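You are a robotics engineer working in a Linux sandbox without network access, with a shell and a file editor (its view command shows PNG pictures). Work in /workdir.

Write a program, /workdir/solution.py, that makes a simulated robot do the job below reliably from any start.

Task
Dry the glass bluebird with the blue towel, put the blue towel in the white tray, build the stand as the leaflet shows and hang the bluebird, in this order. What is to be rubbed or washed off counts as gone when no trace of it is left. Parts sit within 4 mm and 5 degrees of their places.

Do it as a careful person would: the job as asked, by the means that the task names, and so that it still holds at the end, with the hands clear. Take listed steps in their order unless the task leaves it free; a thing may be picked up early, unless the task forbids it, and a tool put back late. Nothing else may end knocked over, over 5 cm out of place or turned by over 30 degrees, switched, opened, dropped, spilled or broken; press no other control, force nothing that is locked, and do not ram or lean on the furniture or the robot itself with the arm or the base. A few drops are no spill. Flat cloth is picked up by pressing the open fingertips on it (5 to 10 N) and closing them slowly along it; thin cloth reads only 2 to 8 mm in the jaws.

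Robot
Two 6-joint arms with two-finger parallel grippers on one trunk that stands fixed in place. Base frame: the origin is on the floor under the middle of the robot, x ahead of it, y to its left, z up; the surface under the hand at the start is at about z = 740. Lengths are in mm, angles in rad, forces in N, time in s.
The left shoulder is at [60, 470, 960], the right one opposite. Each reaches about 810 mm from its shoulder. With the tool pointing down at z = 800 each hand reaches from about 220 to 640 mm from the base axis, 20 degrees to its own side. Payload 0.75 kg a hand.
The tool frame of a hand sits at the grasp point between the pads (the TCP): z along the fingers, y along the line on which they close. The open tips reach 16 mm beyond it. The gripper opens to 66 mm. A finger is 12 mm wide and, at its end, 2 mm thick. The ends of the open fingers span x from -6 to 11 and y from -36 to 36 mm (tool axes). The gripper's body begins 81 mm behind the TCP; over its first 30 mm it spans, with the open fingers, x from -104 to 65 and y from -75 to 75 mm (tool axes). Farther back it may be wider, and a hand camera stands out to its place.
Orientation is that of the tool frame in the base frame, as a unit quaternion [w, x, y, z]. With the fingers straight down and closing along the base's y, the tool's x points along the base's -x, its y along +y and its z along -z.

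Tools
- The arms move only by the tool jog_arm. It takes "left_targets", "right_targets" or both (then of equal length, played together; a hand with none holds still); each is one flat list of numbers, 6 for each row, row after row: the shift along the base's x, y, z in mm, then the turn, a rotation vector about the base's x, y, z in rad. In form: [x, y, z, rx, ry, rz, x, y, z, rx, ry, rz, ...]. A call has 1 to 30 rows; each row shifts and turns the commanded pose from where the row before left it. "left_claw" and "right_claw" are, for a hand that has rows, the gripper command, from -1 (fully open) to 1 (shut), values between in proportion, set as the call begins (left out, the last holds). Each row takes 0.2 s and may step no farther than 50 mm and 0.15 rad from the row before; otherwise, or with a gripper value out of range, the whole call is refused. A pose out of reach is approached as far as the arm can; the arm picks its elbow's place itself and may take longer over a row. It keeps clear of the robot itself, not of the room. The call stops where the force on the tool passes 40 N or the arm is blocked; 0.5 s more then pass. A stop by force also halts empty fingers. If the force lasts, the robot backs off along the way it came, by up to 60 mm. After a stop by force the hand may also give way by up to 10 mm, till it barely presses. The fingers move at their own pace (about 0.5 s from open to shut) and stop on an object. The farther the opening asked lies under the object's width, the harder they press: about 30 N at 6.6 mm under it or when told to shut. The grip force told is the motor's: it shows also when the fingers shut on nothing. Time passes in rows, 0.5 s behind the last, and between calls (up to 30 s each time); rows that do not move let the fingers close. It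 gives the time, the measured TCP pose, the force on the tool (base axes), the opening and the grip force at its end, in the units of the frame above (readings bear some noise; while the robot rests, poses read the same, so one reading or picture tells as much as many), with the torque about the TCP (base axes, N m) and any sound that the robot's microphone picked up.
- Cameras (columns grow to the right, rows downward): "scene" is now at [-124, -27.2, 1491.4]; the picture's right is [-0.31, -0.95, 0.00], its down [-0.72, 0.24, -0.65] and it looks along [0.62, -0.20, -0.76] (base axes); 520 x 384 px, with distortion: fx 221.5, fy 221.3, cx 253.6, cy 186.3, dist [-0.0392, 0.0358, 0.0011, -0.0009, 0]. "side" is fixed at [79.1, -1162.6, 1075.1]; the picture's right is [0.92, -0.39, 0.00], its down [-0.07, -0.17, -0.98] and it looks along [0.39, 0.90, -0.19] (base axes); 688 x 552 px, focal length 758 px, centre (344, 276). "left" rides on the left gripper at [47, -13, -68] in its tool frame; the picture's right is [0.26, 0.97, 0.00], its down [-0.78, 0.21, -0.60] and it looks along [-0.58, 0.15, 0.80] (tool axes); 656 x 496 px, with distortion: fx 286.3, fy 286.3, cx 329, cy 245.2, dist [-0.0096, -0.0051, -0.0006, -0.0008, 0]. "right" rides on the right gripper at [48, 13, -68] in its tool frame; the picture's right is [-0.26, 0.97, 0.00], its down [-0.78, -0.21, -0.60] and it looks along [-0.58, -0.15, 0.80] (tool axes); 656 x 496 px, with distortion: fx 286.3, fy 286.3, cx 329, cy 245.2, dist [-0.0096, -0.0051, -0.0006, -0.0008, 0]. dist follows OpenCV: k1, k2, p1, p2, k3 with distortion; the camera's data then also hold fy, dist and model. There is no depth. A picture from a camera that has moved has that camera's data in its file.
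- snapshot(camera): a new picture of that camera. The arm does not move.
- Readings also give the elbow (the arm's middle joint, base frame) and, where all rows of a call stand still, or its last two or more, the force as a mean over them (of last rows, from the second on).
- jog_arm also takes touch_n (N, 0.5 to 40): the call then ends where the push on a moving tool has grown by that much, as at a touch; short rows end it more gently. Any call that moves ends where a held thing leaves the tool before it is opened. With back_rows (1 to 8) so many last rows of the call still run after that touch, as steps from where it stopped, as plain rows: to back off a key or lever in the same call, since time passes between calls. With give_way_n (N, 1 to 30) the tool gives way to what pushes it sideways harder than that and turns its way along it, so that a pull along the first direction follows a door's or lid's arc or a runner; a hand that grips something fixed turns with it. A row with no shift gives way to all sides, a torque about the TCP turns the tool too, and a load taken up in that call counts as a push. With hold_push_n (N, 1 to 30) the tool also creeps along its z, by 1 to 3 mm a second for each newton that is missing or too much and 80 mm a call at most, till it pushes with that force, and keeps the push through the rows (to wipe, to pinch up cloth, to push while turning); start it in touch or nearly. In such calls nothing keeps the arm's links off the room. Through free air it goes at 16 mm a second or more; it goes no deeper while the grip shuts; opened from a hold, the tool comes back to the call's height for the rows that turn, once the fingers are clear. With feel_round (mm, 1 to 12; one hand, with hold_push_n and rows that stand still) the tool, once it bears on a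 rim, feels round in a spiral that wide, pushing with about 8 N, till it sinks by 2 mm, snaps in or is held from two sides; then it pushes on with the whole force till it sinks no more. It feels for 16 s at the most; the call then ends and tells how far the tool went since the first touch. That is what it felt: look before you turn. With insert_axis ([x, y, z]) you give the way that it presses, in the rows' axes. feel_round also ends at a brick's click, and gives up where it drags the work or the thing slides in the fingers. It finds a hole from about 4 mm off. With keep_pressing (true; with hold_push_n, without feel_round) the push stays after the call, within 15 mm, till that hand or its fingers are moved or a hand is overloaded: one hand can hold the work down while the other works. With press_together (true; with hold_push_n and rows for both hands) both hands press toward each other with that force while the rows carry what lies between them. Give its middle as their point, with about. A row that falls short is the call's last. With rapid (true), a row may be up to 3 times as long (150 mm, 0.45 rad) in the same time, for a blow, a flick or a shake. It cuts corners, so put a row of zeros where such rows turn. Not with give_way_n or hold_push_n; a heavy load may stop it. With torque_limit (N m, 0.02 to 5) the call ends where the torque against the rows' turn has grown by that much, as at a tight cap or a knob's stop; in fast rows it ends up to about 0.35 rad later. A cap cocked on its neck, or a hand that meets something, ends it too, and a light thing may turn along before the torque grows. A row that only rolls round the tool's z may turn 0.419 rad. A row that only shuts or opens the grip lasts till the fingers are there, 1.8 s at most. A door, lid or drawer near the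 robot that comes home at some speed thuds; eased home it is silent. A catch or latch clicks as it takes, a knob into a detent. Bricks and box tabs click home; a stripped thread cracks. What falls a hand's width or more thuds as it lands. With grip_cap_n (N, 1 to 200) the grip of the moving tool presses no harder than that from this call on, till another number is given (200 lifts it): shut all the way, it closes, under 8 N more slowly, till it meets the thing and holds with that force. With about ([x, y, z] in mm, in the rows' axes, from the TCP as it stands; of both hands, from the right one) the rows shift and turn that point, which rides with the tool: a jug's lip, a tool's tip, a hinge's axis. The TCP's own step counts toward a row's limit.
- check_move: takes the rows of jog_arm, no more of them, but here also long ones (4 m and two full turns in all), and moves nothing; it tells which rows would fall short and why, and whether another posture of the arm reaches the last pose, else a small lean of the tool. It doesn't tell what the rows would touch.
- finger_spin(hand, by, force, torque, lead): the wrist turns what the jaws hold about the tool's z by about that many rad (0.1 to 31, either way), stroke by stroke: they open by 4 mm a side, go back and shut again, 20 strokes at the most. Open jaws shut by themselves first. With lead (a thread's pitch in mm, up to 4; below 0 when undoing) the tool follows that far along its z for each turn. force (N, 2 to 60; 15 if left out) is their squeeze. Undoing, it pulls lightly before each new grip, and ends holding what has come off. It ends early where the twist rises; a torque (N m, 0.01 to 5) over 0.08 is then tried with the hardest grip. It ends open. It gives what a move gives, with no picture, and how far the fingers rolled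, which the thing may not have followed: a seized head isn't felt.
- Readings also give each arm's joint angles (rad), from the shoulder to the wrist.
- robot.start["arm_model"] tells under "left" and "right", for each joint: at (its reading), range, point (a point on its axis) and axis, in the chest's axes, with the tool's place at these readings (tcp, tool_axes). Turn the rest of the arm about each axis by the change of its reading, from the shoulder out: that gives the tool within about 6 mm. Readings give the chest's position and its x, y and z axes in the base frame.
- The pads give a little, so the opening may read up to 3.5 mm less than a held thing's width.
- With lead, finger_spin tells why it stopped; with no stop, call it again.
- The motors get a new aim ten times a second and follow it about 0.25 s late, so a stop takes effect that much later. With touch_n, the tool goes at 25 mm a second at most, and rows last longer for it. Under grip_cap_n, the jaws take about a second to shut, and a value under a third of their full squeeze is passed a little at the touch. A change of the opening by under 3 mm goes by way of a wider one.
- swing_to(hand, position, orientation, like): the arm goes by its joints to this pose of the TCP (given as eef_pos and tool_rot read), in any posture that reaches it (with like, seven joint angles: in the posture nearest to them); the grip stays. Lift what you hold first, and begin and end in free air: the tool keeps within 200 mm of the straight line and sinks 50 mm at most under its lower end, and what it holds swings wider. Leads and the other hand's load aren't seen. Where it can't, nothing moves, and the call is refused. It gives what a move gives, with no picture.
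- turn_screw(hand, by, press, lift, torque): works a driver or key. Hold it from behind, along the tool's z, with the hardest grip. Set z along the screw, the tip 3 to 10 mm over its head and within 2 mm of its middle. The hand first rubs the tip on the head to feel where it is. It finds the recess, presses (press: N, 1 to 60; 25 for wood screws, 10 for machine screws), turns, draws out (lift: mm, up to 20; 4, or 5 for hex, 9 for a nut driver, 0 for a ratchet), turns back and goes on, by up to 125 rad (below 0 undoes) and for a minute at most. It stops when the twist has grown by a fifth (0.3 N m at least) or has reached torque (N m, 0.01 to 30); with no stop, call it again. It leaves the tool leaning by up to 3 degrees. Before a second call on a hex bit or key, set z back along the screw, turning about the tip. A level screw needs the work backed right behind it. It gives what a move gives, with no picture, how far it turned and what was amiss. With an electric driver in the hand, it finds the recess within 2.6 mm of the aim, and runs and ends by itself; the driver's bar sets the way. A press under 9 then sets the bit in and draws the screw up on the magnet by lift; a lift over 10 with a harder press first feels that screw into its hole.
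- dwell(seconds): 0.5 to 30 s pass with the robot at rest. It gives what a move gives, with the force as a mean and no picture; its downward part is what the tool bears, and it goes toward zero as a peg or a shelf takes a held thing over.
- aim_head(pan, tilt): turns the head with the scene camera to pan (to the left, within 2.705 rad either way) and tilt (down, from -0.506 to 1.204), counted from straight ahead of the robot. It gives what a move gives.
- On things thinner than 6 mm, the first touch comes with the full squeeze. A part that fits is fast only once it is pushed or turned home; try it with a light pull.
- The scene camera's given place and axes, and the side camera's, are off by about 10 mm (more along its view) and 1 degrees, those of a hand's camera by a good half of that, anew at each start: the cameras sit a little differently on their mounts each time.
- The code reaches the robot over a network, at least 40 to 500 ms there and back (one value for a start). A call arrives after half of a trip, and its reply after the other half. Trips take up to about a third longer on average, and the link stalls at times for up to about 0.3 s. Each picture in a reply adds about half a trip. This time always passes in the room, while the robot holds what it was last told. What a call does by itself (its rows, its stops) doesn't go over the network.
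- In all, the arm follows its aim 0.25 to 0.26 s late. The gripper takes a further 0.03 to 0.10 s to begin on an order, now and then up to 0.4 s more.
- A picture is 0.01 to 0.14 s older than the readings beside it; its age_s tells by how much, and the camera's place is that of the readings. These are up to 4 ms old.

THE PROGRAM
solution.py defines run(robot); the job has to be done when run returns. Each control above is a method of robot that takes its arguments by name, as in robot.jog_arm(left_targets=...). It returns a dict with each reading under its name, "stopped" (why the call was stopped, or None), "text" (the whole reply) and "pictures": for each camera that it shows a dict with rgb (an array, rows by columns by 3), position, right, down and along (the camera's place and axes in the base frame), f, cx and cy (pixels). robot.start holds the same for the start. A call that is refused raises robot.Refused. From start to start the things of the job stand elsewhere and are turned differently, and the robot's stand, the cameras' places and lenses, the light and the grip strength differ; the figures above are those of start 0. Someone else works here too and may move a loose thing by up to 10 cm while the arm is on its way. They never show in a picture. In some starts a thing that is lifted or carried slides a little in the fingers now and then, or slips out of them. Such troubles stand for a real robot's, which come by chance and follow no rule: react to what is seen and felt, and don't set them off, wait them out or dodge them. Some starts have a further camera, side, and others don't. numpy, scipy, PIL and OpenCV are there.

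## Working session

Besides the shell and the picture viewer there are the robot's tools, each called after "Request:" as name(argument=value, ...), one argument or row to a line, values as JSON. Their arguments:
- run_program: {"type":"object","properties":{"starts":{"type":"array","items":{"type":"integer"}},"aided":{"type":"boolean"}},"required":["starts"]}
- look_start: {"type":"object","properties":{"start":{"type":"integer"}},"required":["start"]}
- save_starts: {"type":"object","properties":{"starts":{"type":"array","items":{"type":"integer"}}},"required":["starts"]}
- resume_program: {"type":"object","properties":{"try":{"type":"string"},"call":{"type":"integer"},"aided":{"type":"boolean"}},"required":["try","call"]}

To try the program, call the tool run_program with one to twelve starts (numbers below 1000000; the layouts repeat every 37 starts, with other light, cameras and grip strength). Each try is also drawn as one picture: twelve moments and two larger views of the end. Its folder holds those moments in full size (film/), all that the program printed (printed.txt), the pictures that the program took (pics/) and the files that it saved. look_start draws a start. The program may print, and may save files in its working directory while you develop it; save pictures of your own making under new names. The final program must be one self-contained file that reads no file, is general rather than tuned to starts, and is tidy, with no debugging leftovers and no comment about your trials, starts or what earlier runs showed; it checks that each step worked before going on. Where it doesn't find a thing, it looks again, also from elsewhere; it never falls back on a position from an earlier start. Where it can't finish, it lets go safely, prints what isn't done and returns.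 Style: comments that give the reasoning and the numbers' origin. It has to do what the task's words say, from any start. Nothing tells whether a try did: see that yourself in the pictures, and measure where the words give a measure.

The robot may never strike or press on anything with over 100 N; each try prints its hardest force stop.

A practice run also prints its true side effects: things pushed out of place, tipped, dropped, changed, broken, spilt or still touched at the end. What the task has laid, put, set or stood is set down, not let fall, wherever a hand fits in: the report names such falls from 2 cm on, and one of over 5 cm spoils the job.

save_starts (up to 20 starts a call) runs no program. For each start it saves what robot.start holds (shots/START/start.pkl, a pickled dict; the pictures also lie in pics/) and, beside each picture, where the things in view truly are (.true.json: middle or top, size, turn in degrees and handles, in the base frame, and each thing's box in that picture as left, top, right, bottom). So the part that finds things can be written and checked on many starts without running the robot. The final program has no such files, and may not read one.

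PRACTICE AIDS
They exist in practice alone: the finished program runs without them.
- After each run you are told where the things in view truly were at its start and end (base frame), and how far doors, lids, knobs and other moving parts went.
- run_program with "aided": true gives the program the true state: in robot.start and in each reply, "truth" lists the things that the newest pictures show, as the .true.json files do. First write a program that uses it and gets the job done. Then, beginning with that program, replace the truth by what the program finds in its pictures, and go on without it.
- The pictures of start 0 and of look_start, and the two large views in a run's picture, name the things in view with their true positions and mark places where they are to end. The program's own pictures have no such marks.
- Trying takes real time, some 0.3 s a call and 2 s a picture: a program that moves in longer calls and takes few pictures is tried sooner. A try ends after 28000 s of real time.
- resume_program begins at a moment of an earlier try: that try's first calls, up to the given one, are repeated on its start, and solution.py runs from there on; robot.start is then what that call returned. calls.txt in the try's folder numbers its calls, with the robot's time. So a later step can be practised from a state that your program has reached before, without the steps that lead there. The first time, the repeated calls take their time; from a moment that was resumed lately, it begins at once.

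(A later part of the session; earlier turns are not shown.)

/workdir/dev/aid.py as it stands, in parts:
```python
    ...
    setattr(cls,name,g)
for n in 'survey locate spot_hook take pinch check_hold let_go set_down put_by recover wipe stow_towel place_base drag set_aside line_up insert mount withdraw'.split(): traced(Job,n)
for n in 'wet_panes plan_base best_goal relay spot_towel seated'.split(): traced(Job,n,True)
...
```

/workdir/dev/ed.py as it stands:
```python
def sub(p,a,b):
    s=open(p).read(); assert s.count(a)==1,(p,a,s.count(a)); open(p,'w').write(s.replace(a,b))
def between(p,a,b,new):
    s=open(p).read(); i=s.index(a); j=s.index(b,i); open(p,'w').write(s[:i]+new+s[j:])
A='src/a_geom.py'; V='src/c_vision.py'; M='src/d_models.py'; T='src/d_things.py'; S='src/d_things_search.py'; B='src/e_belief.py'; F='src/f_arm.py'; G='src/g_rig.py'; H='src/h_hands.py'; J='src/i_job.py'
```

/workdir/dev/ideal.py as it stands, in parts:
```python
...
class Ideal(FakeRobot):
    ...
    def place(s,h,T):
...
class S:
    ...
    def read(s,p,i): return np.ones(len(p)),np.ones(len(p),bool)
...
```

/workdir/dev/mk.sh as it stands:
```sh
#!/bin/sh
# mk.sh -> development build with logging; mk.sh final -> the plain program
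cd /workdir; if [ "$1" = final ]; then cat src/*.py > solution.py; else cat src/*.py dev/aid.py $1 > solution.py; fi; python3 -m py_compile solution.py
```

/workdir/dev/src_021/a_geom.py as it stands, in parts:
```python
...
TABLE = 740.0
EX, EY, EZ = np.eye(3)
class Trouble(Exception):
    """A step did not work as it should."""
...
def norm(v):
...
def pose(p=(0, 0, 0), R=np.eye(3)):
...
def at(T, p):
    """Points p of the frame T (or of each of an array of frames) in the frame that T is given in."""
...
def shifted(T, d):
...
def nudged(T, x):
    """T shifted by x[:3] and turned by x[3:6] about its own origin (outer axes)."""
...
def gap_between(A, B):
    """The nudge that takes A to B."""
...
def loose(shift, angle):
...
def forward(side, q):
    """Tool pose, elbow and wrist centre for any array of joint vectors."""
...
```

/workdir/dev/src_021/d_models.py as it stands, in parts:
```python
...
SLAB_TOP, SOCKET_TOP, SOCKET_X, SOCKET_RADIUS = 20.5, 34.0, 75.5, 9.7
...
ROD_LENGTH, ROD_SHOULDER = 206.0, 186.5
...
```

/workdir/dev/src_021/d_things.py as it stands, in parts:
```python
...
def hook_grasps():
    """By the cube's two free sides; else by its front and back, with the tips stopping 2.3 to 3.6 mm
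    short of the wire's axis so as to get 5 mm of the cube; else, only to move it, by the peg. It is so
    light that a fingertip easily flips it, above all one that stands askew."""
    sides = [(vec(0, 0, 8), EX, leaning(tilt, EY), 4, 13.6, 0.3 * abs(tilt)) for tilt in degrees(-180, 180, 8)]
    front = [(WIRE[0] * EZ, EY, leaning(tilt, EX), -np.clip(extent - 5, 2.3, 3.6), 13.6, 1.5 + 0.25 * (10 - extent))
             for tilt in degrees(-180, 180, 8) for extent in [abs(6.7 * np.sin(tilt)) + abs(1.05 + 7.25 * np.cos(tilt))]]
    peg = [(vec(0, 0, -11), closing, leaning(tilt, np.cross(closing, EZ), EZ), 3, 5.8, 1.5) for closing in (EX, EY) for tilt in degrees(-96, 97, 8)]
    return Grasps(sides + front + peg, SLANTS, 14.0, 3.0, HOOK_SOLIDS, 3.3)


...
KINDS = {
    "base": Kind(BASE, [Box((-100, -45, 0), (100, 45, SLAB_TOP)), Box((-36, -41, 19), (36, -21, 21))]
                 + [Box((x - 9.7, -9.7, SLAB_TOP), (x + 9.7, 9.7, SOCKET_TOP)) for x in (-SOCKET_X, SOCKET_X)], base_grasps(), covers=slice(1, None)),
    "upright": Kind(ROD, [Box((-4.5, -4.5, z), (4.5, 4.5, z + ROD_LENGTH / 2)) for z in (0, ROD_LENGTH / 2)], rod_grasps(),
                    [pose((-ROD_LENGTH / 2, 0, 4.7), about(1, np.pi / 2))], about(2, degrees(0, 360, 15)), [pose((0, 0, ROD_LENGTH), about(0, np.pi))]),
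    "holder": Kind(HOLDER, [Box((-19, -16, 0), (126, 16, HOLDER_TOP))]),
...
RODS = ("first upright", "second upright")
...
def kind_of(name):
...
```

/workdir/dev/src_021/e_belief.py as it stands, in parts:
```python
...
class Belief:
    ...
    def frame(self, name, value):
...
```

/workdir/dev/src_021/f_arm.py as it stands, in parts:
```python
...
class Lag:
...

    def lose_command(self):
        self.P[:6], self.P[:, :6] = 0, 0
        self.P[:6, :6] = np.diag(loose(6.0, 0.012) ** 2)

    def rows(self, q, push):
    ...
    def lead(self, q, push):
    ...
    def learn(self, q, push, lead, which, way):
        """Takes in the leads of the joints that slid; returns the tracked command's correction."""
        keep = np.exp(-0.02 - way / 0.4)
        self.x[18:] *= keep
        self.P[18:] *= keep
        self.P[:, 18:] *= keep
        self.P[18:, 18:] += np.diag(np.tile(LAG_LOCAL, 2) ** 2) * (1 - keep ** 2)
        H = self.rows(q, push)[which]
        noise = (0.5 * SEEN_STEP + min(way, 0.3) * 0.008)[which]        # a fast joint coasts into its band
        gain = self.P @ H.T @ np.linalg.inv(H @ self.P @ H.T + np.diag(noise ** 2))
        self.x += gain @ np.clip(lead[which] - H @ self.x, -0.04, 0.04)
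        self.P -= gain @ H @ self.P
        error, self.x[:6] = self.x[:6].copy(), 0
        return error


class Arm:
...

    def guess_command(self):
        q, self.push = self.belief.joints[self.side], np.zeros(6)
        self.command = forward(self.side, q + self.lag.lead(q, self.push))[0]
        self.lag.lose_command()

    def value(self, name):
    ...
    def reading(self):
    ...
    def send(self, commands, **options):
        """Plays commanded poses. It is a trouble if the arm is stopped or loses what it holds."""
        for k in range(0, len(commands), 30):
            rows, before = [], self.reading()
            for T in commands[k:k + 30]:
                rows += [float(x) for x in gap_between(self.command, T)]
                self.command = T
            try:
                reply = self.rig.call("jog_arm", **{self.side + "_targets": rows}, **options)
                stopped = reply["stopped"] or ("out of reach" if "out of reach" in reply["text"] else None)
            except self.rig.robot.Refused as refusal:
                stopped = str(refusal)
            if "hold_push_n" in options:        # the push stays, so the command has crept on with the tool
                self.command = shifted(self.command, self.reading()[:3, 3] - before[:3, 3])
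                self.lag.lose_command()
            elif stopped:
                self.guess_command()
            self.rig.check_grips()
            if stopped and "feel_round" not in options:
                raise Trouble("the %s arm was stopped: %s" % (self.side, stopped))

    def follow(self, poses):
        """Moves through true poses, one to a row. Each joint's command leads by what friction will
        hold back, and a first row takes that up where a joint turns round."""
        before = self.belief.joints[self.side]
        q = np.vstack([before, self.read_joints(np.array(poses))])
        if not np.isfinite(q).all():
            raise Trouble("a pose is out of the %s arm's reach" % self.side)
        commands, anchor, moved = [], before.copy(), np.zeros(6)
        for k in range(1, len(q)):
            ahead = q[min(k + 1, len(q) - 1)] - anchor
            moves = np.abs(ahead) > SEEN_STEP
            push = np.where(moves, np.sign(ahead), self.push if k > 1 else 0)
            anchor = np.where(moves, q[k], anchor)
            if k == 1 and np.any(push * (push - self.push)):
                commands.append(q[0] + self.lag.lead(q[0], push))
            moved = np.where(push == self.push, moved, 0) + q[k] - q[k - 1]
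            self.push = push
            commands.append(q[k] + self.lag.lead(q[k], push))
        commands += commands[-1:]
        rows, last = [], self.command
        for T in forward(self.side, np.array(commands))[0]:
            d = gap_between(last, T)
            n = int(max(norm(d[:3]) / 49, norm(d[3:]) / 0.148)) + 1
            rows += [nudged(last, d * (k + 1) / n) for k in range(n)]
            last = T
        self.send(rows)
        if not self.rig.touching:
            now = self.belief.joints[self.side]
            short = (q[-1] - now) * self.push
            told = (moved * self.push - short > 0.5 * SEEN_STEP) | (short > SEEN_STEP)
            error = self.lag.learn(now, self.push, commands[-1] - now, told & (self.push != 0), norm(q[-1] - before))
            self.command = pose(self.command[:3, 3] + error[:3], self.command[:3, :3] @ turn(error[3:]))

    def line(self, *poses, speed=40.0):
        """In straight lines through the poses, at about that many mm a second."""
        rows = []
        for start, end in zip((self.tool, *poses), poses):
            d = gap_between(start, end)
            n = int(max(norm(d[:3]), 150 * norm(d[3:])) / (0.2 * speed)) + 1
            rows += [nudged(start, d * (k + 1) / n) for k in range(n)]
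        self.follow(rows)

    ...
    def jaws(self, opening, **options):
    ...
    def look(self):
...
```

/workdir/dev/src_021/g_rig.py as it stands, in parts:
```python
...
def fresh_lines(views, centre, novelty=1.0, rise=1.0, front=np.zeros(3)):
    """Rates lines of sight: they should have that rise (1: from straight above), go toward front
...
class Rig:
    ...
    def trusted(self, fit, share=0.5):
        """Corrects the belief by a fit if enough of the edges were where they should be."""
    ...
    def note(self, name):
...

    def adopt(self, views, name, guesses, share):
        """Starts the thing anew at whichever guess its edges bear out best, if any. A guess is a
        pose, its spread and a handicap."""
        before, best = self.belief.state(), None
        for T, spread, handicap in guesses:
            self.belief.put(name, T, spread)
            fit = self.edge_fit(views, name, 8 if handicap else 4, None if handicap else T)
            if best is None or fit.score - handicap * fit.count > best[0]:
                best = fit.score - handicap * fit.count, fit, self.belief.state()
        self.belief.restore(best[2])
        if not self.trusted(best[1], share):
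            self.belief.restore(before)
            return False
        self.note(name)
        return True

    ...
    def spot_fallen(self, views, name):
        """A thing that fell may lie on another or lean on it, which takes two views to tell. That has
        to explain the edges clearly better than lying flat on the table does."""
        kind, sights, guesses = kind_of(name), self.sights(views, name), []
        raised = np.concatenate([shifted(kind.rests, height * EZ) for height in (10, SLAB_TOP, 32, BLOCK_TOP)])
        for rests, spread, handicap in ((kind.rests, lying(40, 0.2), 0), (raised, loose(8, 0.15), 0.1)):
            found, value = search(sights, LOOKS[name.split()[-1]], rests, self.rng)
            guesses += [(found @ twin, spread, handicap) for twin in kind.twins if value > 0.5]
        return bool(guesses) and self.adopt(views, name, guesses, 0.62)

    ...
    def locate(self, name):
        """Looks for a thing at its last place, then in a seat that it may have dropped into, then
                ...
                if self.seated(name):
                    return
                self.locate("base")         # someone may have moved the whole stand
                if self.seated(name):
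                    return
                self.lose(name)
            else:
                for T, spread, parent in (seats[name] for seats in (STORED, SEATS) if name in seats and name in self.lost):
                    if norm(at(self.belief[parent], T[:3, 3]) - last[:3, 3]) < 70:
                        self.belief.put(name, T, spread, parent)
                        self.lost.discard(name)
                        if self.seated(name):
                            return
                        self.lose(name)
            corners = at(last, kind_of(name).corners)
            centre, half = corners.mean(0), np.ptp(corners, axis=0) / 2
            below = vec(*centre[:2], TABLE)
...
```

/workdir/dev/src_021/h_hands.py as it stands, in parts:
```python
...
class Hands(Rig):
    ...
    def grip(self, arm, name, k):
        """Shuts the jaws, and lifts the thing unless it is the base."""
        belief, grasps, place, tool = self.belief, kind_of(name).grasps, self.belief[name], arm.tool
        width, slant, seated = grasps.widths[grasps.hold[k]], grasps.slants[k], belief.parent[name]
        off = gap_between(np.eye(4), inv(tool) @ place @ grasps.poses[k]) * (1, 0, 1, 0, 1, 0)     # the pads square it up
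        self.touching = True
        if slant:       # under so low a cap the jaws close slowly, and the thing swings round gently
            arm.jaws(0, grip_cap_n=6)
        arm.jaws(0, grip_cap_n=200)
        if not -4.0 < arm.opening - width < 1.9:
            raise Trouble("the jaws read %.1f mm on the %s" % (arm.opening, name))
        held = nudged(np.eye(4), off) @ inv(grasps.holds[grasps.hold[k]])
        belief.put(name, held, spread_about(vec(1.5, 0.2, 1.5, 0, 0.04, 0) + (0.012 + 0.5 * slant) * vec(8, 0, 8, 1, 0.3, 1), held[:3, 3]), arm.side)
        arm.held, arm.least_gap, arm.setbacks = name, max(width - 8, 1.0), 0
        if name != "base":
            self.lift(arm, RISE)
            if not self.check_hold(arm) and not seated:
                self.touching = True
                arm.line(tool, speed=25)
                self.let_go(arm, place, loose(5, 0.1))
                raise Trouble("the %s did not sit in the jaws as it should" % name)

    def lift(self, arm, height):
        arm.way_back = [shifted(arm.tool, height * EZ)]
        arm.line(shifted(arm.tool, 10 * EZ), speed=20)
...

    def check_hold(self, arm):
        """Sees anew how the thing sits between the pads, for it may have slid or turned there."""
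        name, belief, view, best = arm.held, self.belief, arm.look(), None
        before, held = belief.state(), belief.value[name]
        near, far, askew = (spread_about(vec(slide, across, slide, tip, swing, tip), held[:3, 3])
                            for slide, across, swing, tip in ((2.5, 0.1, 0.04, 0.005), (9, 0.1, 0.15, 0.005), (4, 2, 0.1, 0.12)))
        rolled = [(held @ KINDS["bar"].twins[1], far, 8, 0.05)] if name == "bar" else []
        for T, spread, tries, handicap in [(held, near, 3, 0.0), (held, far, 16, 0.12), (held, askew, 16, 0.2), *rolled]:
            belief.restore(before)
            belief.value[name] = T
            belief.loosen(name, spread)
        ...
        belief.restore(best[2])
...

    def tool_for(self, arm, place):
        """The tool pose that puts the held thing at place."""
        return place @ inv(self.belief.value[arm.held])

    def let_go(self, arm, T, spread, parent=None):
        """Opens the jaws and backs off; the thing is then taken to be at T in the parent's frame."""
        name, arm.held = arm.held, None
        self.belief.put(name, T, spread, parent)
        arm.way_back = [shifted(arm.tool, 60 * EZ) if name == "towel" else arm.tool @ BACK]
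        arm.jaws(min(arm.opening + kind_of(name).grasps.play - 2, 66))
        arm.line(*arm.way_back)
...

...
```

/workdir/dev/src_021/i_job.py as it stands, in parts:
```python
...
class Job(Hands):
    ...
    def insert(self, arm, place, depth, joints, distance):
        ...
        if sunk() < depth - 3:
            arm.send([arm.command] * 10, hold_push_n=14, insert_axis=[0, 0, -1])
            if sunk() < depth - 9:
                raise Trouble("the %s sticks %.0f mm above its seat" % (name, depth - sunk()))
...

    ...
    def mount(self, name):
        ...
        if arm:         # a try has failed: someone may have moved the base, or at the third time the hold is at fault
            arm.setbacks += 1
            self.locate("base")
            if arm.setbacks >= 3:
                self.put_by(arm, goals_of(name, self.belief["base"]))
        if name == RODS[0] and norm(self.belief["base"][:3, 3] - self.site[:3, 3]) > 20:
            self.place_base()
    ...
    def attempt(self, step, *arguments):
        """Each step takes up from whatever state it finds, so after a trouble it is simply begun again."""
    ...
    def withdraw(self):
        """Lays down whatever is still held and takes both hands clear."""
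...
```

```bash
cd /workdir && grep -n "HOLDER_TOP\|SOCKET_TOP\|ROD_LENGTH\|HOLDER_FLOOR" src/d_models.py | head -5; grep -n "^def loose\|^def lying\|^def spread_about\|^def at(\|^def shifted" -A4 src/a_geom.py; cat > /tmp/e.py <<'E'
exec(open('dev/ed.py').read())
# --- arm
sub(F,'''    def lose_command(self):
        self.P[:6], self.P[:, :6] = 0, 0
        self.P[:6, :6] = np.diag(loose(6.0, 0.012) ** 2)
''','''    def lose_command(self, creep):
        self.P[:6], self.P[:, :6] = 0, 0
        self.P[:6, :6] = np.diag((loose(6.0, 0.012) + creep * np.r_[EZ, 0, 0, 0]) ** 2)
''')
sub(F,"np.clip(lead[which] - H @ self.x, -0.04, 0.04)","np.clip(lead[which] - H @ self.x, -0.06, 0.06)")
sub(F,'''    def guess_command(self):
        q, self.push = self.belief.joints[self.side], np.zeros(6)
        self.command = forward(self.side, q + self.lag.lead(q, self.push))[0]
        self.lag.lose_command()
''','''    def guess_command(self, creep=0.0):
        """After the robot has set the command itself, about creep under where the arm rests."""
        q, self.push = self.belief.joints[self.side], np.zeros(6)
        self.command = shifted(forward(self.side, q + self.lag.lead(q, self.push))[0], -creep * EZ)
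        self.lag.lose_command(creep)
''')
sub(F,"rows, before = [], self.reading()","rows = []")
sub(F,'''            if "hold_push_n" in options:        # the push stays, so the command has crept on with the tool
                self.command = shifted(self.command, self.reading()[:3, 3] - before[:3, 3])
                self.lag.lose_command()
            elif stopped:
                self.guess_command()
''','''            if stopped:
                self.guess_command()
            elif "feel_round" in options:       # its push stays on: 8 N take 10 to 40 mm of these soft arms
                self.guess_command(20.0)
''')
sub(F,'''    def follow(self, poses):
''','''    def play(self, commands):
        """Sends commands for the joints, in rows as short as the robot asks."""
        rows, last = [], self.command
        for T in forward(self.side, np.array(commands))[0]:
            d = gap_between(last, T)
            n = int(max(norm(d[:3]) / 49, norm(d[3:]) / 0.148)) + 1
            rows += [nudged(last, d * (k + 1) / n) for k in range(n)]
            last = T
        self.send(rows)

    def rest(self):
        """Takes the commands to the middle of the friction bands, where the arm presses on nothing
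        and the jolt of the jaws does not set it sliding."""
        q, self.push = self.belief.joints[self.side], np.zeros(6)
        self.play([q + self.lag.lead(q, self.push)])

    def follow(self, poses):
''')
between(F,"        commands += commands[-1:]\n","        if not self.rig.touching:","        self.play(commands + commands[-1:])\n")
# --- hands
sub(H,'''        self.touching = True
        if slant:''','''        self.touching = True
        arm.rest()
        if slant:''')
sub(H,'''                raise Trouble("the %s did not sit in the jaws as it should" % name)
''','''                raise Trouble("the %s did not sit in the jaws as it should" % name)
            if seated and name in RODS:
                self.check_upright(arm)
''')
sub(H,'''    def check_hold(self, arm):
        """Sees anew how the thing sits between the pads, for it may have slid or turned there."""
        name, belief, view, best = arm.held, self.belief, arm.look(), None
''','''    def check_hold(self, arm, view=None, slides=()):
        """Sees anew how the thing sits between the pads, for it may have slid or turned there.
        slides are further guesses, along its own z."""
        name, belief, view, best = arm.held, self.belief, view or arm.look(), None
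''')
sub(H,'''        rolled = [(held @ KINDS["bar"].twins[1], far, 8, 0.05)] if name == "bar" else []
        for T, spread, tries, handicap in [(held, near, 3, 0.0), (held, far, 16, 0.12), (held, askew, 16, 0.2), *rolled]:
''','''        guesses = [(held, near, 3, 0.0), (held, far, 16, 0.12), (held, askew, 16, 0.2)] + [(held @ pose(d * EZ), near, 2, 0.08) for d in slides]
        if name == "bar":
            guesses.append((held @ KINDS["bar"].twins[1], far, 8, 0.05))
        for T, spread, tries, handicap in guesses:
''')
sub(H,'''    def tool_for(self, arm, place):
''','''    def check_upright(self, arm):
        """A hand's own camera sees neither end of an upright, so the other's has to tell whether it
        has slid along. If its foot has stayed in a hole, it is lifted farther."""
        name = arm.held
        for _ in range(3):
            points = at(self.belief[name], np.outer(np.linspace(0, ROD_LENGTH, 5), EZ))
            view = self.view(arm.other, points, 220, fresh_lines((), points[2], 0, 0.3), (name,))
            if view is not None:
                self.check_hold(arm, view, range(-80, 81, 8))
            sunk = TABLE + SOCKET_TOP - at(self.belief[name], kind_of(name).corners)[:, 2].min()
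            if sunk < -3:
                break
            self.lift(arm, sunk + 18)

    def tool_for(self, arm, place):
''')
sub(H,'''        """Opens the jaws and backs off; the thing is then taken to be at T in the parent's frame."""
        name, arm.held = arm.held, None
''','''        """Opens the jaws and backs off; the thing is then taken to be at T in the parent's frame.
        From a hanging bird they open fully, or the finger in its notch would drag it round."""
        arm.rest()
        name, arm.held = arm.held, None
''')
sub(H,"arm.jaws(min(arm.opening + kind_of(name).grasps.play - 2, 66))",'arm.jaws(66 if parent == "hook" else min(arm.opening + kind_of(name).grasps.play - 2, 66))')
# --- job
sub(J,'''            arm.send([arm.command] * 10, hold_push_n=14, insert_axis=[0, 0, -1])
''','''            arm.line(self.tool_for(arm, place(-depth - 30)), speed=20)      # pushes with some 10 N
''')
sub(J,'''            arm.setbacks += 1
            self.locate("base")
''','''            arm.setbacks += 1
            if name in RODS:
                self.check_upright(arm)
            self.locate("base")
''')
# --- rig
sub(G,"last[:3, 3]) < 70:","last[:3, 3]) < 200:")
sub(G,"def adopt(self, views, name, guesses, share):","def adopt(self, views, name, guesses, share, count=0):")
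sub(G,'''        pose, its spread and a handicap."""''','''        pose, its spread and a handicap; at least count edge points must be in sight."""''')
sub(G,"        if not self.trusted(best[1], share):\n","        if best[1].count < count or not self.trusted(best[1], share):\n")
sub(G,"self.adopt(views, name, guesses, 0.62)","self.adopt(views, name, guesses, 0.62, 70)")
sub(T,"HOOK_SOLIDS, 3.3)","HOOK_SOLIDS, 4.5)")
E
python3 /tmp/e.py; cat dev/ideal.py
```

```text
26:SLAB_TOP, SOCKET_TOP, SOCKET_X, SOCKET_RADIUS = 20.5, 34.0, 75.5, 9.7
29:    BASE += [Cylinder((_x, 0, SLAB_TOP), (_x, 0, SOCKET_TOP), SOCKET_RADIUS, None),
30:             circle((_x, 0, SOCKET_TOP), SOCKET_RADIUS, GLOW), circle((_x, 0, SOCKET_TOP), 4.86, HOLE, n=12)]
34:ROD_LENGTH, ROD_SHOULDER = 206.0, 186.5
38:       Cylinder((0, 0, 203.5), (0, 0, ROD_LENGTH), 2.55, YELLOW, 1.0, tip=1.2, rim=True)]
77:def at(T, p):
78-    """Points p of the frame T (or of each of an array of frames) in the frame that T is given in."""
79-    return np.asarray(p, float) @ np.swapaxes(T[..., :3, :3], -1, -2) + (T[:3, 3] if T.ndim == 2 else T[..., None, :3, 3])
80-
81-
82:def shifted(T, d):
83-    return pose(T[..., :3, 3] + d, T[..., :3, :3])
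84-
85-
86-def nudged(T, x):
--
109:def lying(shift, yaw):
110-    """The spread of a thing that rests flat on the table."""
111-    return vec(shift, shift, 0.1, 0.001, 0.001, yaw)
112-
113-
114:def loose(shift, angle):
115-    return vec(shift, shift, shift, angle, angle, angle)
116-
117-
118:def spread_about(spread, lever):
119-    """The covariance of a pose whose errors are the given ones at a point lever short of its origin."""
120-    J = carried_to(np.eye(6), lever)
121-    return J @ np.diag(np.square(spread)) @ J.T
122-
# the whole program on an ideal robot with no vision: tests planning only. usage: ideal.py LAYOUTS...  (trace in dev/ideal/L.txt)
exec(open('/workdir/dev/sim.py').read())
import traceback
LAG_WIDTH[:]=0; LAG_SAG[:]=0; LAG_LOCAL[:]=1e-6; ARM_ERROR[:]=0
class Ideal(FakeRobot):
    def __init__(s):
        super().__init__(); s.now={k:v for k,v in s.start.items() if k!='pictures'}; s.width=0; s.T={}
        for h in SHOULDER: s.place(h,HOME[h])
        s.start={**s.now,'pictures':s.start['pictures']}
        s.mount={h:inv(read_pose(pickle.load(open('/workdir/shots/0/start.pkl','rb')),h))@View(s.start['pictures'][h]).told for h in SHOULDER}
        s.start['pictures']={h:s.snapshot(h)['pictures'][h] for h in SHOULDER}
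    def place(s,h,T):
        s.T[h]=T; x,y,z,w=Rotation.from_matrix(T[:3,:3]).as_quat(); s.now[h+'_eef_pos']=T[:3,3]; s.now[h+'_tool_rot']=[w,x,y,z]
    def jog_arm(s,**a):
        for h in SHOULDER:
            for r in np.reshape(a.get(h+'_targets',[]),(-1,6)):
                assert norm(r[:3])<=50 and norm(r[3:])<=.15
                s.place(h,nudged(s.T[h],r)); s.now['clock']+=.2
            if h+'_claw' in a: s.now[h+'_finger_gap']=max(33*(1-a[h+'_claw']),s.width if a[h+'_claw']==1 else 0)
        s.now['clock']+=.8
        return {**s.now,'stopped':None,'text':''}
    def snapshot(s,camera):
        C=s.T[camera]@s.mount[camera]; s.now['clock']+=.5
        return {'pictures':{camera:{**s.start['pictures'][camera],'position':C[:3,3],'right':C[:3,0],'down':C[:3,1],'along':C[:3,2]}}}
FakeRobot=Ideal
src=open('/workdir/dev/aid.py').read()
Arm.look=lambda self: (self.rig.robot.now.update(clock=self.rig.robot.now['clock']+.5),type('V',(),dict(name=self.side+' camera',camera=self.belief[self.side+' camera']))())[1]
Job.survey=lambda s:None
def _find(s,views,name): s.note(name); s.cloth=at(s.belief['towel'],grid((-20,20),(-20,20),0)); return True
Job.find=Job.spot=_find; Job.match=lambda *a:True; Job.check_hold=lambda *a:True; Job.keep=lambda s,v:(setattr(v,'number',1e9),v)[1]
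Job.wet_panes=lambda s:0; Job.edge_fit=lambda *a:type('F',(),dict(count=0,share=0,logs=[]))()
Belief.between=lambda s,*a:np.eye(3)*.1
_take=Job.take
def take(s,arm,name,k):
    G=kind_of(name).grasps; s.robot.width=G.widths[G.hold[k]]; _take(s,arm,name,k)
Job.take=take
class S:
    view=type('V',(),dict(colours={'blue':0}))
    def read(s,p,i): return np.ones(len(p)),np.ones(len(p),bool)
Job.sights=lambda *a:[S()]
_l=Arm.line
def l(s,*p,**k): _l(s,*[shifted(T,4*EZ) if s.held=='bird' and s.rig.touching and T[2,3]<s.tool[2,3]-10 else T for T in p],**k)
Arm.line=l
_view=Job.view
def view(s,arm,*a,**k):
    v=_view(s,arm,*a,**k)
    if v is None: note('NO VIEW',arm.side)
    elif TAG[-1]=='line_up':
        d=v.camera[:3,3]-a[0].mean(0); note('watch from %.0f az %.0f el %.0f'%(norm(d),np.degrees(np.arctan2(d[1],d[0])),np.degrees(np.arcsin(d[2]/norm(d)))))
    return v
Job.view=view
_look0=Arm.look; _line0=Arm.line
exec(src); Arm.look=_look0; Arm.line=_line0
os.makedirs('/workdir/dev/ideal',exist_ok=True)
_Job=Job
for s in map(int,sys.argv[1:]):
    Job=_Job; job=make(s); TRACE.clear(); RIG[:]=[job]; CALLS.clear(); TAG[:]=['']; t0=time.time(); Job=lambda r:job
    print('== layout',s,flush=True)
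    try: _run(None)
    except Exception: traceback.print_exc()
    open('/workdir/dev/ideal/%d.txt'%s,'w').write('\n'.join(TRACE)+'\n')
    print('   clock %.0f cpu %.0f takes'%(job.last['clock'],time.time()-t0),' '.join(t.split()[3]+t.split()[4] for t in TRACE if t.split()[2]=='take'),'stand',sh(job.belief['base']),flush=True)
```

```bash
cd /workdir && cat > /tmp/e.py <<'E'
exec(open('dev/ed.py').read())
sub(H,'''        arm.rest()
        name, arm.held = arm.held, None
''','''        name, arm.held = arm.held, None
''')
sub(H,'''        arm.jaws(66 if parent''','''        arm.rest()
        arm.jaws(66 if parent''')
sub('dev/aid.py',"pinch check_hold let_go","pinch check_hold check_upright let_go")
E
python3 /tmp/e.py; sh dev/mk.sh; (timeout 560 python3 dev/ideal.py 26 31 33 34 > /tmp/i1.txt 2>&1 & timeout 560 python3 dev/ideal.py 17 6 9 13 > /tmp/i2.txt 2>&1; wait); cat /tmp/i1.txt /tmp/i2.txt | cut -c1-200; grep -c "NO VIEW" dev/ideal/{26,31,33,34,17,6,9,13}.txt
```

```text
== layout 26
   clock 579 cpu 44 takes Ltowel Rtowel Lbase Rfirst Rsecond Rhook Rbar Rhook Lbird stand (398,-52;-177)
== layout 31
   clock 650 cpu 65 takes Ltowel Rtowel Rbase Lbase Rfirst Rsecond Rhook Rbar Rhook Lbird stand (418,-25;180)
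== layout 33
   clock 549 cpu 46 takes Ltowel Rtowel Rfirst Rsecond Rhook Rbar Lhook Lbird stand (494,-6;-89)
== layout 34
   clock 572 cpu 77 takes Ltowel Rtowel Rbase Rfirst Rsecond Rbar Rhook Lbird stand (404,-142;-180)
== layout 17
   clock 556 cpu 33 takes Ltowel Rtowel Rbase Rfirst Rsecond Rbar Rhook Lbird stand (402,-112;166)
== layout 6
   clock 590 cpu 106 takes Ltowel Rtowel Rbase Lbase Rfirst Rsecond Rbar Rhook Lbird stand (400,-42;158)
== layout 9
   clock 557 cpu 32 takes Ltowel Rtowel Rfirst Rsecond Rhook Rbar Rhook Lbird stand (528,39;-104)
== layout 13
   clock 567 cpu 50 takes Ltowel Rtowel Rbase Rfirst Rsecond Rbar Rhook Lbird stand (409,37;-158)
dev/ideal/26.txt:0
dev/ideal/31.txt:0
dev/ideal/33.txt:0
dev/ideal/34.txt:0
dev/ideal/17.txt:0
dev/ideal/6.txt:0
dev/ideal/9.txt:0
dev/ideal/13.txt:0
```

```bash
cd /workdir && cat dev/mk.sh; cat > dev/slide.py <<'E'
_lift=Job.lift; DONE=set()
def lift(self,arm,height):
    if arm.held in RODS and arm.held not in DONE:
        DONE.add(arm.held); d=34 if arm.held==RODS[0] else 20
        note('FAKE SLIDE',d)
        arm.jaws(14); arm.line(shifted(arm.tool,d*EZ),speed=20); arm.jaws(0); height-=d
    _lift(self,arm,height)
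Job.lift=lift
def _run(robot):
    job=Job(robot); job.attempt(job.survey); job.site=job.belief['base']
    for r in RODS: job.attempt(job.mount,r)
    job.withdraw()
E
sh dev/mk.sh dev/slide.py
```

```text
#!/bin/sh
# mk.sh -> development build with logging; mk.sh final -> the plain program
cd /workdir; if [ "$1" = final ]; then cat src/*.py > solution.py; else cat src/*.py dev/aid.py $1 > solution.py; fi; python3 -m py_compile solution.py
```

Request:
run_program(
  starts=[33,46],
)

```text
start 33: the program ran to its end; ended at 268 s after 131 calls; force stops 0; side effects: none; picture: runs/024_start33/film.png
truly, at the start (base frame, mm): blue towel middle [333.0, 0.0, 748.0], its own corners [[266.0, 81.0, 746.0], [266.0, -82.0, 750.0], [405.0, -71.0, 748.0], [405.0, 71.0, 755.0]], 83% lying open; glass bluebird middle [441.0, 170.0, 787.0], turned -90.0 degrees; dish top [342.0, -247.0, 744.0], turned -85.0 degrees; slate stand base middle [494.0, -6.0, 757.0], turned -89.0 degrees; brass upright middle [545.0, -230.0, 847.0], turned -90.0 degrees; brass upright middle [545.0, -280.0, 847.0], turned -90.0 degrees; oak cross bar middle [487.0, -268.0, 748.0], turned -88.0 degrees; brass hook middle [485.0, -264.0, 761.0], turned -6.0 degrees; white tray middle [342.0, -247.0, 752.0], turned -85.0 degrees; bluebird stand leaflet middle [756.0, -102.0, 873.0], turned -78.0 degrees
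truly, at the end (base frame, mm): blue towel middle [333.0, 0.0, 748.0], its own corners [[266.0, 81.0, 746.0], [266.0, -82.0, 750.0], [405.0, -71.0, 748.0], [405.0, 71.0, 755.0]], 83% lying open; glass bluebird middle [441.0, 170.0, 787.0], turned -90.0 degrees; dish top [342.0, -247.0, 744.0], turned -85.0 degrees; slate stand base middle [494.0, -6.0, 757.0], turned -89.0 degrees; brass upright middle [495.0, -81.0, 847.0], turned 1.0 degrees; brass upright middle [492.0, 69.0, 847.0], turned -74.0 degrees; oak cross bar middle [487.0, -268.0, 748.0], turned -88.0 degrees; brass hook middle [485.0, -264.0, 761.0], turned -6.0 degrees; heart case middle [325.0, -605.0, 748.0], turned -90.0 degrees; wax pot middle [420.0, -605.0, 748.0], turned -90.0 degrees; mailer left inner wall middle [390.0, -733.0, 741.0], turned to 0.0 degrees (shut 90.0, open 0.0); buffer middle [510.0, -605.0, 748.0], turned -90.0 degrees; mailer left wall top middle [390.0, -773.0, 741.0], turned to 0.0 degrees (shut 90.0, open 0.0); mailer left front ear middle [294.0, -829.0, 741.0], turned to -0.0 degrees (shut 90.0, open 0.0); mailer left outer wall middle [390.0, -814.0, 741.0], turned to -0.0 degrees (shut 90.0, open 0.0); white tray middle [342.0, -247.0, 752.0], turned -85.0 degrees
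truly, parts that move: mailer left inner wall turns from 90 (shut) to 0 (open) degrees: 0 at the start, 0 to 0 on the way, 0 at the end; mailer left wall top turns from 90 (shut) to 0 (open) degrees: 0 at the start, 0 to 0 on the way, 0 at the end; mailer left outer wall turns from 90 (shut) to 0 (open) degrees: -0 at the start, -0 to -0 on the way, -0 at the end; mailer left front ear turns from 90 (shut) to 0 (open) degrees: -0 at the start, -0 to -0 on the way, -0 at the end; mailer left back ear turns from 90 (shut) to 0 (open) degrees: 0 at the start, 0 to 0 on the way, 0 at the end; mailer left lid wing turns from 90 (shut) to 0 (open) degrees: 0 at the start, 0 to 0 on the way, 0 at the end
clock 267.9 looks 41

start 46: the program ran to its end; ended at 337 s after 155 calls; force stops 0; side effects: none; picture: runs/024_start46/film.png
truly, at the start (base frame, mm): blue towel middle [333.0, 100.0, 748.0], its own corners [[266.0, 181.0, 746.0], [266.0, 18.0, 750.0], [405.0, 29.0, 748.0], [405.0, 171.0, 755.0]], 83% lying open; glass bluebird middle [441.0, 270.0, 787.0], turned -90.0 degrees; dish top [345.0, -121.0, 744.0], turned -87.0 degrees; slate stand base middle [528.0, 39.0, 757.0], turned -104.0 degrees; brass upright middle [545.0, -130.0, 847.0], turned -90.0 degrees; brass upright middle [545.0, -180.0, 847.0], turned -90.0 degrees; oak cross bar middle [651.0, -335.0, 748.0], turned 175.0 degrees; brass hook middle [566.0, -301.0, 746.0], turned -26.0 degrees; mailer left wall top middle [390.0, -673.0, 741.0], turned to 0.0 degrees (shut 90.0, open 0.0); mailer left outer wall middle [390.0, -714.0, 741.0], turned to -0.0 degrees (shut 90.0, open 0.0); mailer left inner wall middle [390.0, -633.0, 741.0], turned to 0.0 degrees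 (shut 90.0, open 0.0); mailer left front ear middle [294.0, -729.0, 741.0], turned to -0.0 degrees (shut 90.0, open 0.0); mailer left back ear middle [485.0, -729.0, 741.0], turned to 0.0 degrees (shut 90.0, open 0.0); heart case middle [325.0, -505.0, 748.0], turned -90.0 degrees; wax pot middle [420.0, -505.0, 748.0], turned -90.0 degrees; mailer middle [390.0, -850.0, 741.0], turned -90.0 degrees
truly, at the end (base frame, mm): blue towel middle [333.0, 100.0, 748.0], its own corners [[266.0, 181.0, 746.0], [266.0, 18.0, 750.0], [405.0, 29.0, 748.0], [405.0, 171.0, 755.0]], 83% lying open; glass bluebird middle [441.0, 270.0, 787.0], turned -90.0 degrees; dish top [345.0, -121.0, 744.0], turned -87.0 degrees; slate stand base middle [523.0, 44.0, 757.0], turned -108.0 degrees; brass upright middle [500.0, -28.0, 847.0], turned -4.0 degrees; brass upright middle [546.0, 115.0, 847.0], turned -17.0 degrees; oak cross bar middle [651.0, -335.0, 748.0], turned 175.0 degrees; brass hook middle [566.0, -301.0, 746.0], turned -26.0 degrees; heart case middle [325.0, -505.0, 748.0], turned -90.0 degrees; mailer left inner wall middle [390.0, -633.0, 741.0], turned to 0.0 degrees (shut 90.0, open 0.0); wax pot middle [420.0, -505.0, 748.0], turned -90.0 degrees; mailer left wall top middle [390.0, -673.0, 741.0], turned to 0.0 degrees (shut 90.0, open 0.0); mailer left front ear middle [294.0, -729.0, 741.0], turned to -0.0 degrees (shut 90.0, open 0.0); mailer left outer wall middle [390.0, -714.0, 741.0], turned to -0.0 degrees (shut 90.0, open 0.0); buffer middle [510.0, -505.0, 748.0], turned -90.0 degrees; mailer left back ear middle [485.0, -729.0, 741.0], turned to 0.0 degrees (shut 90.0, open 0.0)
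truly, parts that move: mailer left wall top turns from 90 (shut) to 0 (open) degrees: 0 at the start, 0 to 0 on the way, 0 at the end; mailer left outer wall turns from 90 (shut) to 0 (open) degrees: -0 at the start, -0 to -0 on the way, -0 at the end; mailer left inner wall turns from 90 (shut) to 0 (open) degrees: 0 at the start, 0 to 0 on the way, 0 at the end; mailer left front ear turns from 90 (shut) to 0 (open) degrees: -0 at the start, -0 to -0 on the way, -0 at the end; mailer left back ear turns from 90 (shut) to 0 (open) degrees: 0 at the start, 0 to 0 on the way, 0 at the end; mailer left lid wing turns from 90 (shut) to 0 (open) degrees: 0 at the start, 0 to 0 on the way, 0 at the end
Trouble: the second upright and the base could not be seen together
clock 337.3 looks 49
```

```bash
cd /workdir && for s in 33 46; do echo == $s; sed -n '/mount first/,$p' runs/024_start$s/trace.txt | cut -c1-130; done
```

```text
== 33
   66  15 mount first upright
   66  15   locate first upright
   74  16       fit holder 1.00/52/2 d0.5/0.0
   74  16       fit first upright 0.93/90/1 d0.6/0.1
   74  16     seated first upright -> True 9s
   74  16   choose first upright <1.43,R,4812> at [  3.   -1.7 116. ] way [-0.8  0.4 -0.5] close [-0.5 -0.9  0. ] slant 0.00
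   74  16   take R first upright 4812
   80  17     fit first upright 0.99/85/0 d0.1/0.1
   83  18     fit first upright 0.99/86/0 d0.0/0.1
   86  19     fit first upright 0.96/70/0 d0.0/0.0
   91  19     FAKE SLIDE 34
   95  19     line miss [-1.2  0.1 -3.9] F [ 5.  0. -7.] gap 14.2
   98  19     line miss [-2.  -0.3 -5.5] F [ 4.  0. -9.] gap 9.3
   99  19     line miss [-0.4 -0.  -4.6] F [ 5.  1. -9.] gap 9.3
   99  19     check_hold R
   99  20       fit first upright 0.93/28/0 d1.4/1.2
   99  20     check_upright R
  105  21       check_hold R . .
  105  21         fit first upright 0.87/84/1 d2.5/0.5
  114  22       check_hold R . .
  114  22         fit first upright 0.89/107/1 d4.3/1.1
  114  22   best_goal R G24:0.0 -> (491,73,744;-74) 0s
  114  22   insert R . 30.00 . 140
  126  22     check_hold R
  126  23       fit first upright 0.97/29/0 d1.9/0.2
  129  23     line miss [-0.4 -1.3  0.2] F [2. 3. 4.] gap 9.3
  129  23     line_up R . 140
  132  24       fit base 0.98/170/2 d0.7/0.1
  132  24       fit first upright 0.78/37/1 d3.7/1.0
  140  25       fit base 0.93/169/3 d0.5/0.0
  140  25       fit first upright 0.71/42/4 d2.3/0.2
  142  25     line miss [ 0.5 -0.2 -2.2] F [-12. -14.   0.] gap 9.3
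  142  26     fit base 0.93/164/0 d0.1/0.0
  142  26     fit first upright 0.76/42/0 d0.1/0.0
  143  26     line miss [ 0.3 -0.2  0.7] F [ 2.  0. -1.] gap 9.3
  143  27     fit base 0.95/167/0 d0.1/0.0
  143  27     fit first upright 0.76/42/0 d0.0/0.0
  146  27     line miss [1.4 0.7 0.6] F [ 0. -1.  3.] gap 9.3
  148  27     line miss [1.2 0.4 0.8] F [3. 3. 3.] gap 9.3
  148  27     let_go R (-76,0,4;0) . base
  152  27       line miss [-0.8 -0.2 -4.3] F [11. 11. -5.] gap 22.9
  152  27   locate first upright
  168  28       fit base 0.98/116/1 d0.1/0.0
  168  28       fit first upright 0.98/90/0 d0.0/0.2
  168  28     seated first upright -> True 16s
  168  28 mount second upright
  168  28   locate second upright
  178  29       fit holder 1.00/46/3 d0.2/0.0
  178  29       fit second upright 0.97/69/2 d0.8/0.1
  178  29     seated second upright -> True 10s
  178  29   choose second upright <1.09,R,2412> at [ -0.9  -3.3 116. ] way [ 0.2  0.8 -0.5] close [-1.   0.3  0. ] slant 0.00
  178  29   take R second upright 2412
  184  30     fit second upright 0.96/85/0 d0.2/0.0
  186  31     fit second upright 0.98/84/0 d0.1/0.0
  189  32     fit second upright 0.94/68/0 d0.1/0.0
  195  32     FAKE SLIDE 20
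  199  32     line miss [ 0.9  0.4 -2.2] F [ 2.  0. -8.] gap 14.2
  201  32     line miss [ 0.4 -0.7 -4.2] F [ 0. -0. -9.] gap 8.9
  203  32     line miss [-1.4 -0.9 -3.6] F [ 1.  1. -9.] gap 8.9
  203  32     check_hold R
  203  33       fit second upright 0.96/28/1 d1.1/1.0
  203  33     check_upright R
  208  34       check_hold R . .
  208  34         fit second upright 0.82/82/2 d4.8/0.1
  217  35       check_hold R . .
  217  35         fit second upright 0.91/90/0 d1.0/0.5
  217  35   best_goal R G24:0.0 -> (495,-78,744;1) 0s
  217  35   insert R . 30.00 . 140
  225  35     check_hold R
  225  36       fit second upright 0.96/27/0 d0.1/0.7
  227  36     line miss [1.9 0.5 1.4] F [2. 0. 2.] gap 8.9
  227  36     line_up R . 140
  231  37       fit base 0.99/129/3 d0.2/0.0
  231  37       fit second upright 0.96/74/0 d1.3/0.4
  238  38       fit base 0.98/146/2 d0.1/0.0
  238  38       fit first upright 1.00/19/0 d0.0/0.2
  238  38       fit second upright 1.00/56/1 d0.2/0.0
  240  38     line miss [ 0.1 -0.9  1. ] F [2. 1. 3.] gap 8.9
  240  39     fit base 0.97/140/0 d0.1/0.0
  240  39     fit first upright 1.00/20/0 d0.0/0.0
  240  39     fit second upright 0.94/54/0 d0.0/0.0
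  242  39     line miss [0.7 0.3 0.2] F [-3. -2.  2.] gap 8.9
  242  40     fit base 0.99/136/0 d0.1/0.0
  242  40     fit first upright 1.00/20/0 d0.0/0.0
  242  40     fit second upright 0.84/58/0 d0.1/0.0
  244  40     line miss [-0.8 -0.5 -0.6] F [2. 1. 2.] gap 8.9
  246  40     line miss [-0.1  0.1  5.4] F [-2. -2.  7.] gap 8.9
  246  40     let_go R (76,0,4;0) . base
  251  40       line miss [-1.4 -0.2 -4.4] F [11.  7. -7.] gap 23.0
  251  40   locate second upright
  262  41       fit base 0.92/156/6 d0.3/0.0
  262  41       fit second upright 0.95/91/1 d0.7/0.5
  262  41     seated second upright -> True 12s
  262  41 withdraw
== 46
   72  15 mount first upright
   72  15   locate first upright
   80  16       fit holder 0.91/45/1 d0.6/0.1
   80  16       fit first upright 0.82/90/0 d0.1/0.2
   80  16     seated first upright -> True 7s
   80  16   choose first upright <2.38,R,2424> at [ -1.3  -4.7 114.9] way [ 0.2  0.9 -0.3] close [-1.   0.3  0. ] slant 0.00
   80  16   take R first upright 2424
   92  17     fit first upright 1.00/83/5 d0.6/0.4
   94  18     fit first upright 0.99/81/0 d0.0/0.0
   98  19     fit first upright 0.99/80/0 d0.0/0.0
  105  19     FAKE SLIDE 34
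  109  19     line miss [-0.6 -0.6 -2.6] F [ 7.  7. -8.] gap 14.4
  112  19     line miss [ 0.1 -0.  -2.3] F [  6.   9. -10.] gap 9.5
  113  19     line miss [-0.   0.1 -3.2] F [  6.   6. -10.] gap 9.5
  113  19     check_hold R
  113  20       fit first upright 1.00/31/0 d0.7/0.3
  113  20     check_upright R
  118  21       check_hold R . .
  118  21         fit first upright 0.87/86/0 d1.0/0.1
  130  22       check_hold R . .
  130  22         fit first upright 0.87/110/0 d0.9/0.3
  130  22   best_goal R G24:0.0 -> (555,115,744;-15) 0s
  130  22   insert R . 30.00 . 140
  147  22     check_hold R
  147  23       fit first upright 1.00/30/0 d2.5/0.6
  149  23     line miss [-2.3  0.4 -2.8] F [-7. -6.  5.] gap 9.5
  149  23     line_up R . 140
  153  24       fit base 0.97/167/2 d0.5/0.1
  153  24       fit first upright 0.95/76/3 d3.7/0.5
  159  25       fit base 0.86/161/2 d0.8/0.1
  159  25       fit first upright 0.89/45/3 d0.2/0.0
  161  25     line miss [1.1 0.7 1.7] F [ 8.  8. -8.] gap 9.5
  161  26     fit base 0.92/160/0 d0.0/0.0
  161  26     fit first upright 0.89/45/0 d0.1/0.0
  164  26     line miss [ 0.6  0.4 -5.4] F [-1. -0.  4.] gap 9.5
  164  27     fit base 0.91/160/0 d0.0/0.0
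  164  27     fit first upright 0.79/38/0 d0.1/0.0
  166  27     line miss [-0.4 -0.7 -2.4] F [2. 3. 1.] gap 9.5
  168  27     line miss [0.7 0.6 8.9] F [-2. -4.  4.] gap 9.5
  171  27     line miss [ 2.9  5.1 34.3] F [ -8. -10.  15.] gap 9.5
  171  27     let_go R (-76,0,4;0) . base
  176  27       line miss [-1.8 -1.3 -5.1] F [13. 15. -8.] gap 23.4
  176  27   locate first upright
  187  28       fit base 0.59/166/15 d0.3/0.0
  187  28       fit first upright 0.79/92/3 d2.2/0.5
  187  28     seated first upright -> True 12s
  187  28 mount second upright
  187  28   locate second upright
  199  29       fit holder 0.96/54/1 d0.1/0.0
  199  29       fit second upright 0.93/90/1 d0.6/0.3
  199  29     seated second upright -> True 13s
  199  29   choose second upright <1.20,R,2892> at [ -0.   -3.4 116. ] way [ 0.   0.9 -0.5] close [-1.  0.  0.] slant 0.00
  199  29   take R second upright 2892
  204  30     fit second upright 0.91/89/1 d0.0/0.2
  207  31     fit second upright 0.94/86/0 d0.0/0.0
  210  32     fit second upright 0.95/87/0 d0.0/0.0
  215  32     FAKE SLIDE 20
  219  32     line miss [-0.5 -0.1 -1.7] F [ 1.  1. -7.] gap 14.1
  222  32     line miss [-1.  -0.7 -5.4] F [ 2.  2. -9.] gap 9.4
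  223  32     line miss [-1.2 -0.5 -5.6] F [ 1.  0. -9.] gap 9.4
  223  32     check_hold R
  223  33       fit second upright 0.69/51/1 d5.2/2.7
  223  33     check_upright R
  229  34       check_hold R . .
  229  34         fit second upright 0.78/93/3 d6.5/1.7
  238  35       check_hold R . .
  238  35         fit second upright 0.91/106/0 d0.5/0.1
  238  35   best_goal R G24:0.0 -> (515,-31,744;-14) 0s
  238  35   insert R . 30.00 . 140
  250  35     check_hold R
  250  36       fit second upright 1.00/35/1 d1.1/0.2
  253  36     line miss [ 1.1 -0.7  1.8] F [ 1. -1.  3.] gap 9.4
  253  36     line_up R . 140
  257  37       NOFIT base 0.31/187/8 d0.0/0.0
  257  37       fit first upright 0.74/46/4 d0.4/0.8
  257  37       fit second upright 0.99/88/0 d1.1/0.1
  261  38       NOFIT base 0.15/153/1 d0.1/0.0
  261  38       NOFIT first upright 0.14/7/0 d0.0/0.0
  261  38       fit second upright 0.97/75/0 d0.1/0.0
  266  39       NOFIT base 0.08/71/1 d0.0/0.0
  266  39       fit second upright 0.92/103/0 d0.1/0.0
  270  40       NOFIT base 0.15/106/2 d0.1/0.0
  270  40       NOFIT first upright 0.00/9/4 d0.1/0.0
  270  40       fit second upright 0.97/107/0 d0.1/0.0
  273  41       NOFIT base 0.13/115/1 d0.0/0.0
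  273  41       fit second upright 0.99/78/0 d0.1/0.0
  273  41       TROUBLE the second upright and the base could not be seen together
  273  41 recover
  278  41 mount second upright
  278  41   check_upright R
  281  42     check_hold R . .
  281  42       fit second upright 0.97/119/0 d1.4/0.3
  281  42   locate base
  290  43     NOFIT base 0.36/192/12 d0.3/0.1
  290  43     fit base 0.97/192/0 d3.7/0.2
  290  43   best_goal R G24:0.0 -> (508,-26,744;-3) 0s
  290  43   insert R . 30.00 . 140
  293  43     check_hold R
  293  44       fit second upright 1.00/35/0 d2.8/1.2
  295  44     line miss [ 1.3 -0.6  0.8] F [-7. -6.  2.] gap 9.4
  295  44     line_up R . 140
  304  45       fit base 0.99/80/1 d0.6/0.1
  304  45       fit second upright 1.00/68/1 d0.8/1.0
  309  46       fit base 1.00/118/1 d0.1/0.0
  309  46       fit second upright 0.95/78/0 d0.0/0.0
  311  46     line miss [-1.1 -0.5 -3.4] F [2. 1. 2.] gap 9.4
  311  47     fit base 1.00/110/0 d0.0/0.0
  311  47     fit second upright 0.88/81/0 d0.1/0.0
  313  47     line miss [-0.4 -0.6 -1.1] F [-8. -5.  1.] gap 9.4
  313  48     fit base 1.00/111/0 d0.0/0.0
  313  48     fit second upright 0.91/81/0 d0.1/0.0
  316  48     line miss [-0.4 -0.3 -1.3] F [-5. -4.  2.] gap 9.4
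  318  48     line miss [1.5 1.2 5.5] F [-0. -1.  6.] gap 9.4
  318  48     let_go R (76,0,4;0) . base
  323  48       line miss [-1.1  0.5 -1.6] F [13.  8. -7.] gap 22.8
  323  48   locate second upright
  332  49       fit base 0.94/122/1 d0.2/0.0
  332  49       fit second upright 0.90/92/1 d0.9/0.3
  332  49     seated second upright -> True 9s
  332  49 withdraw
```

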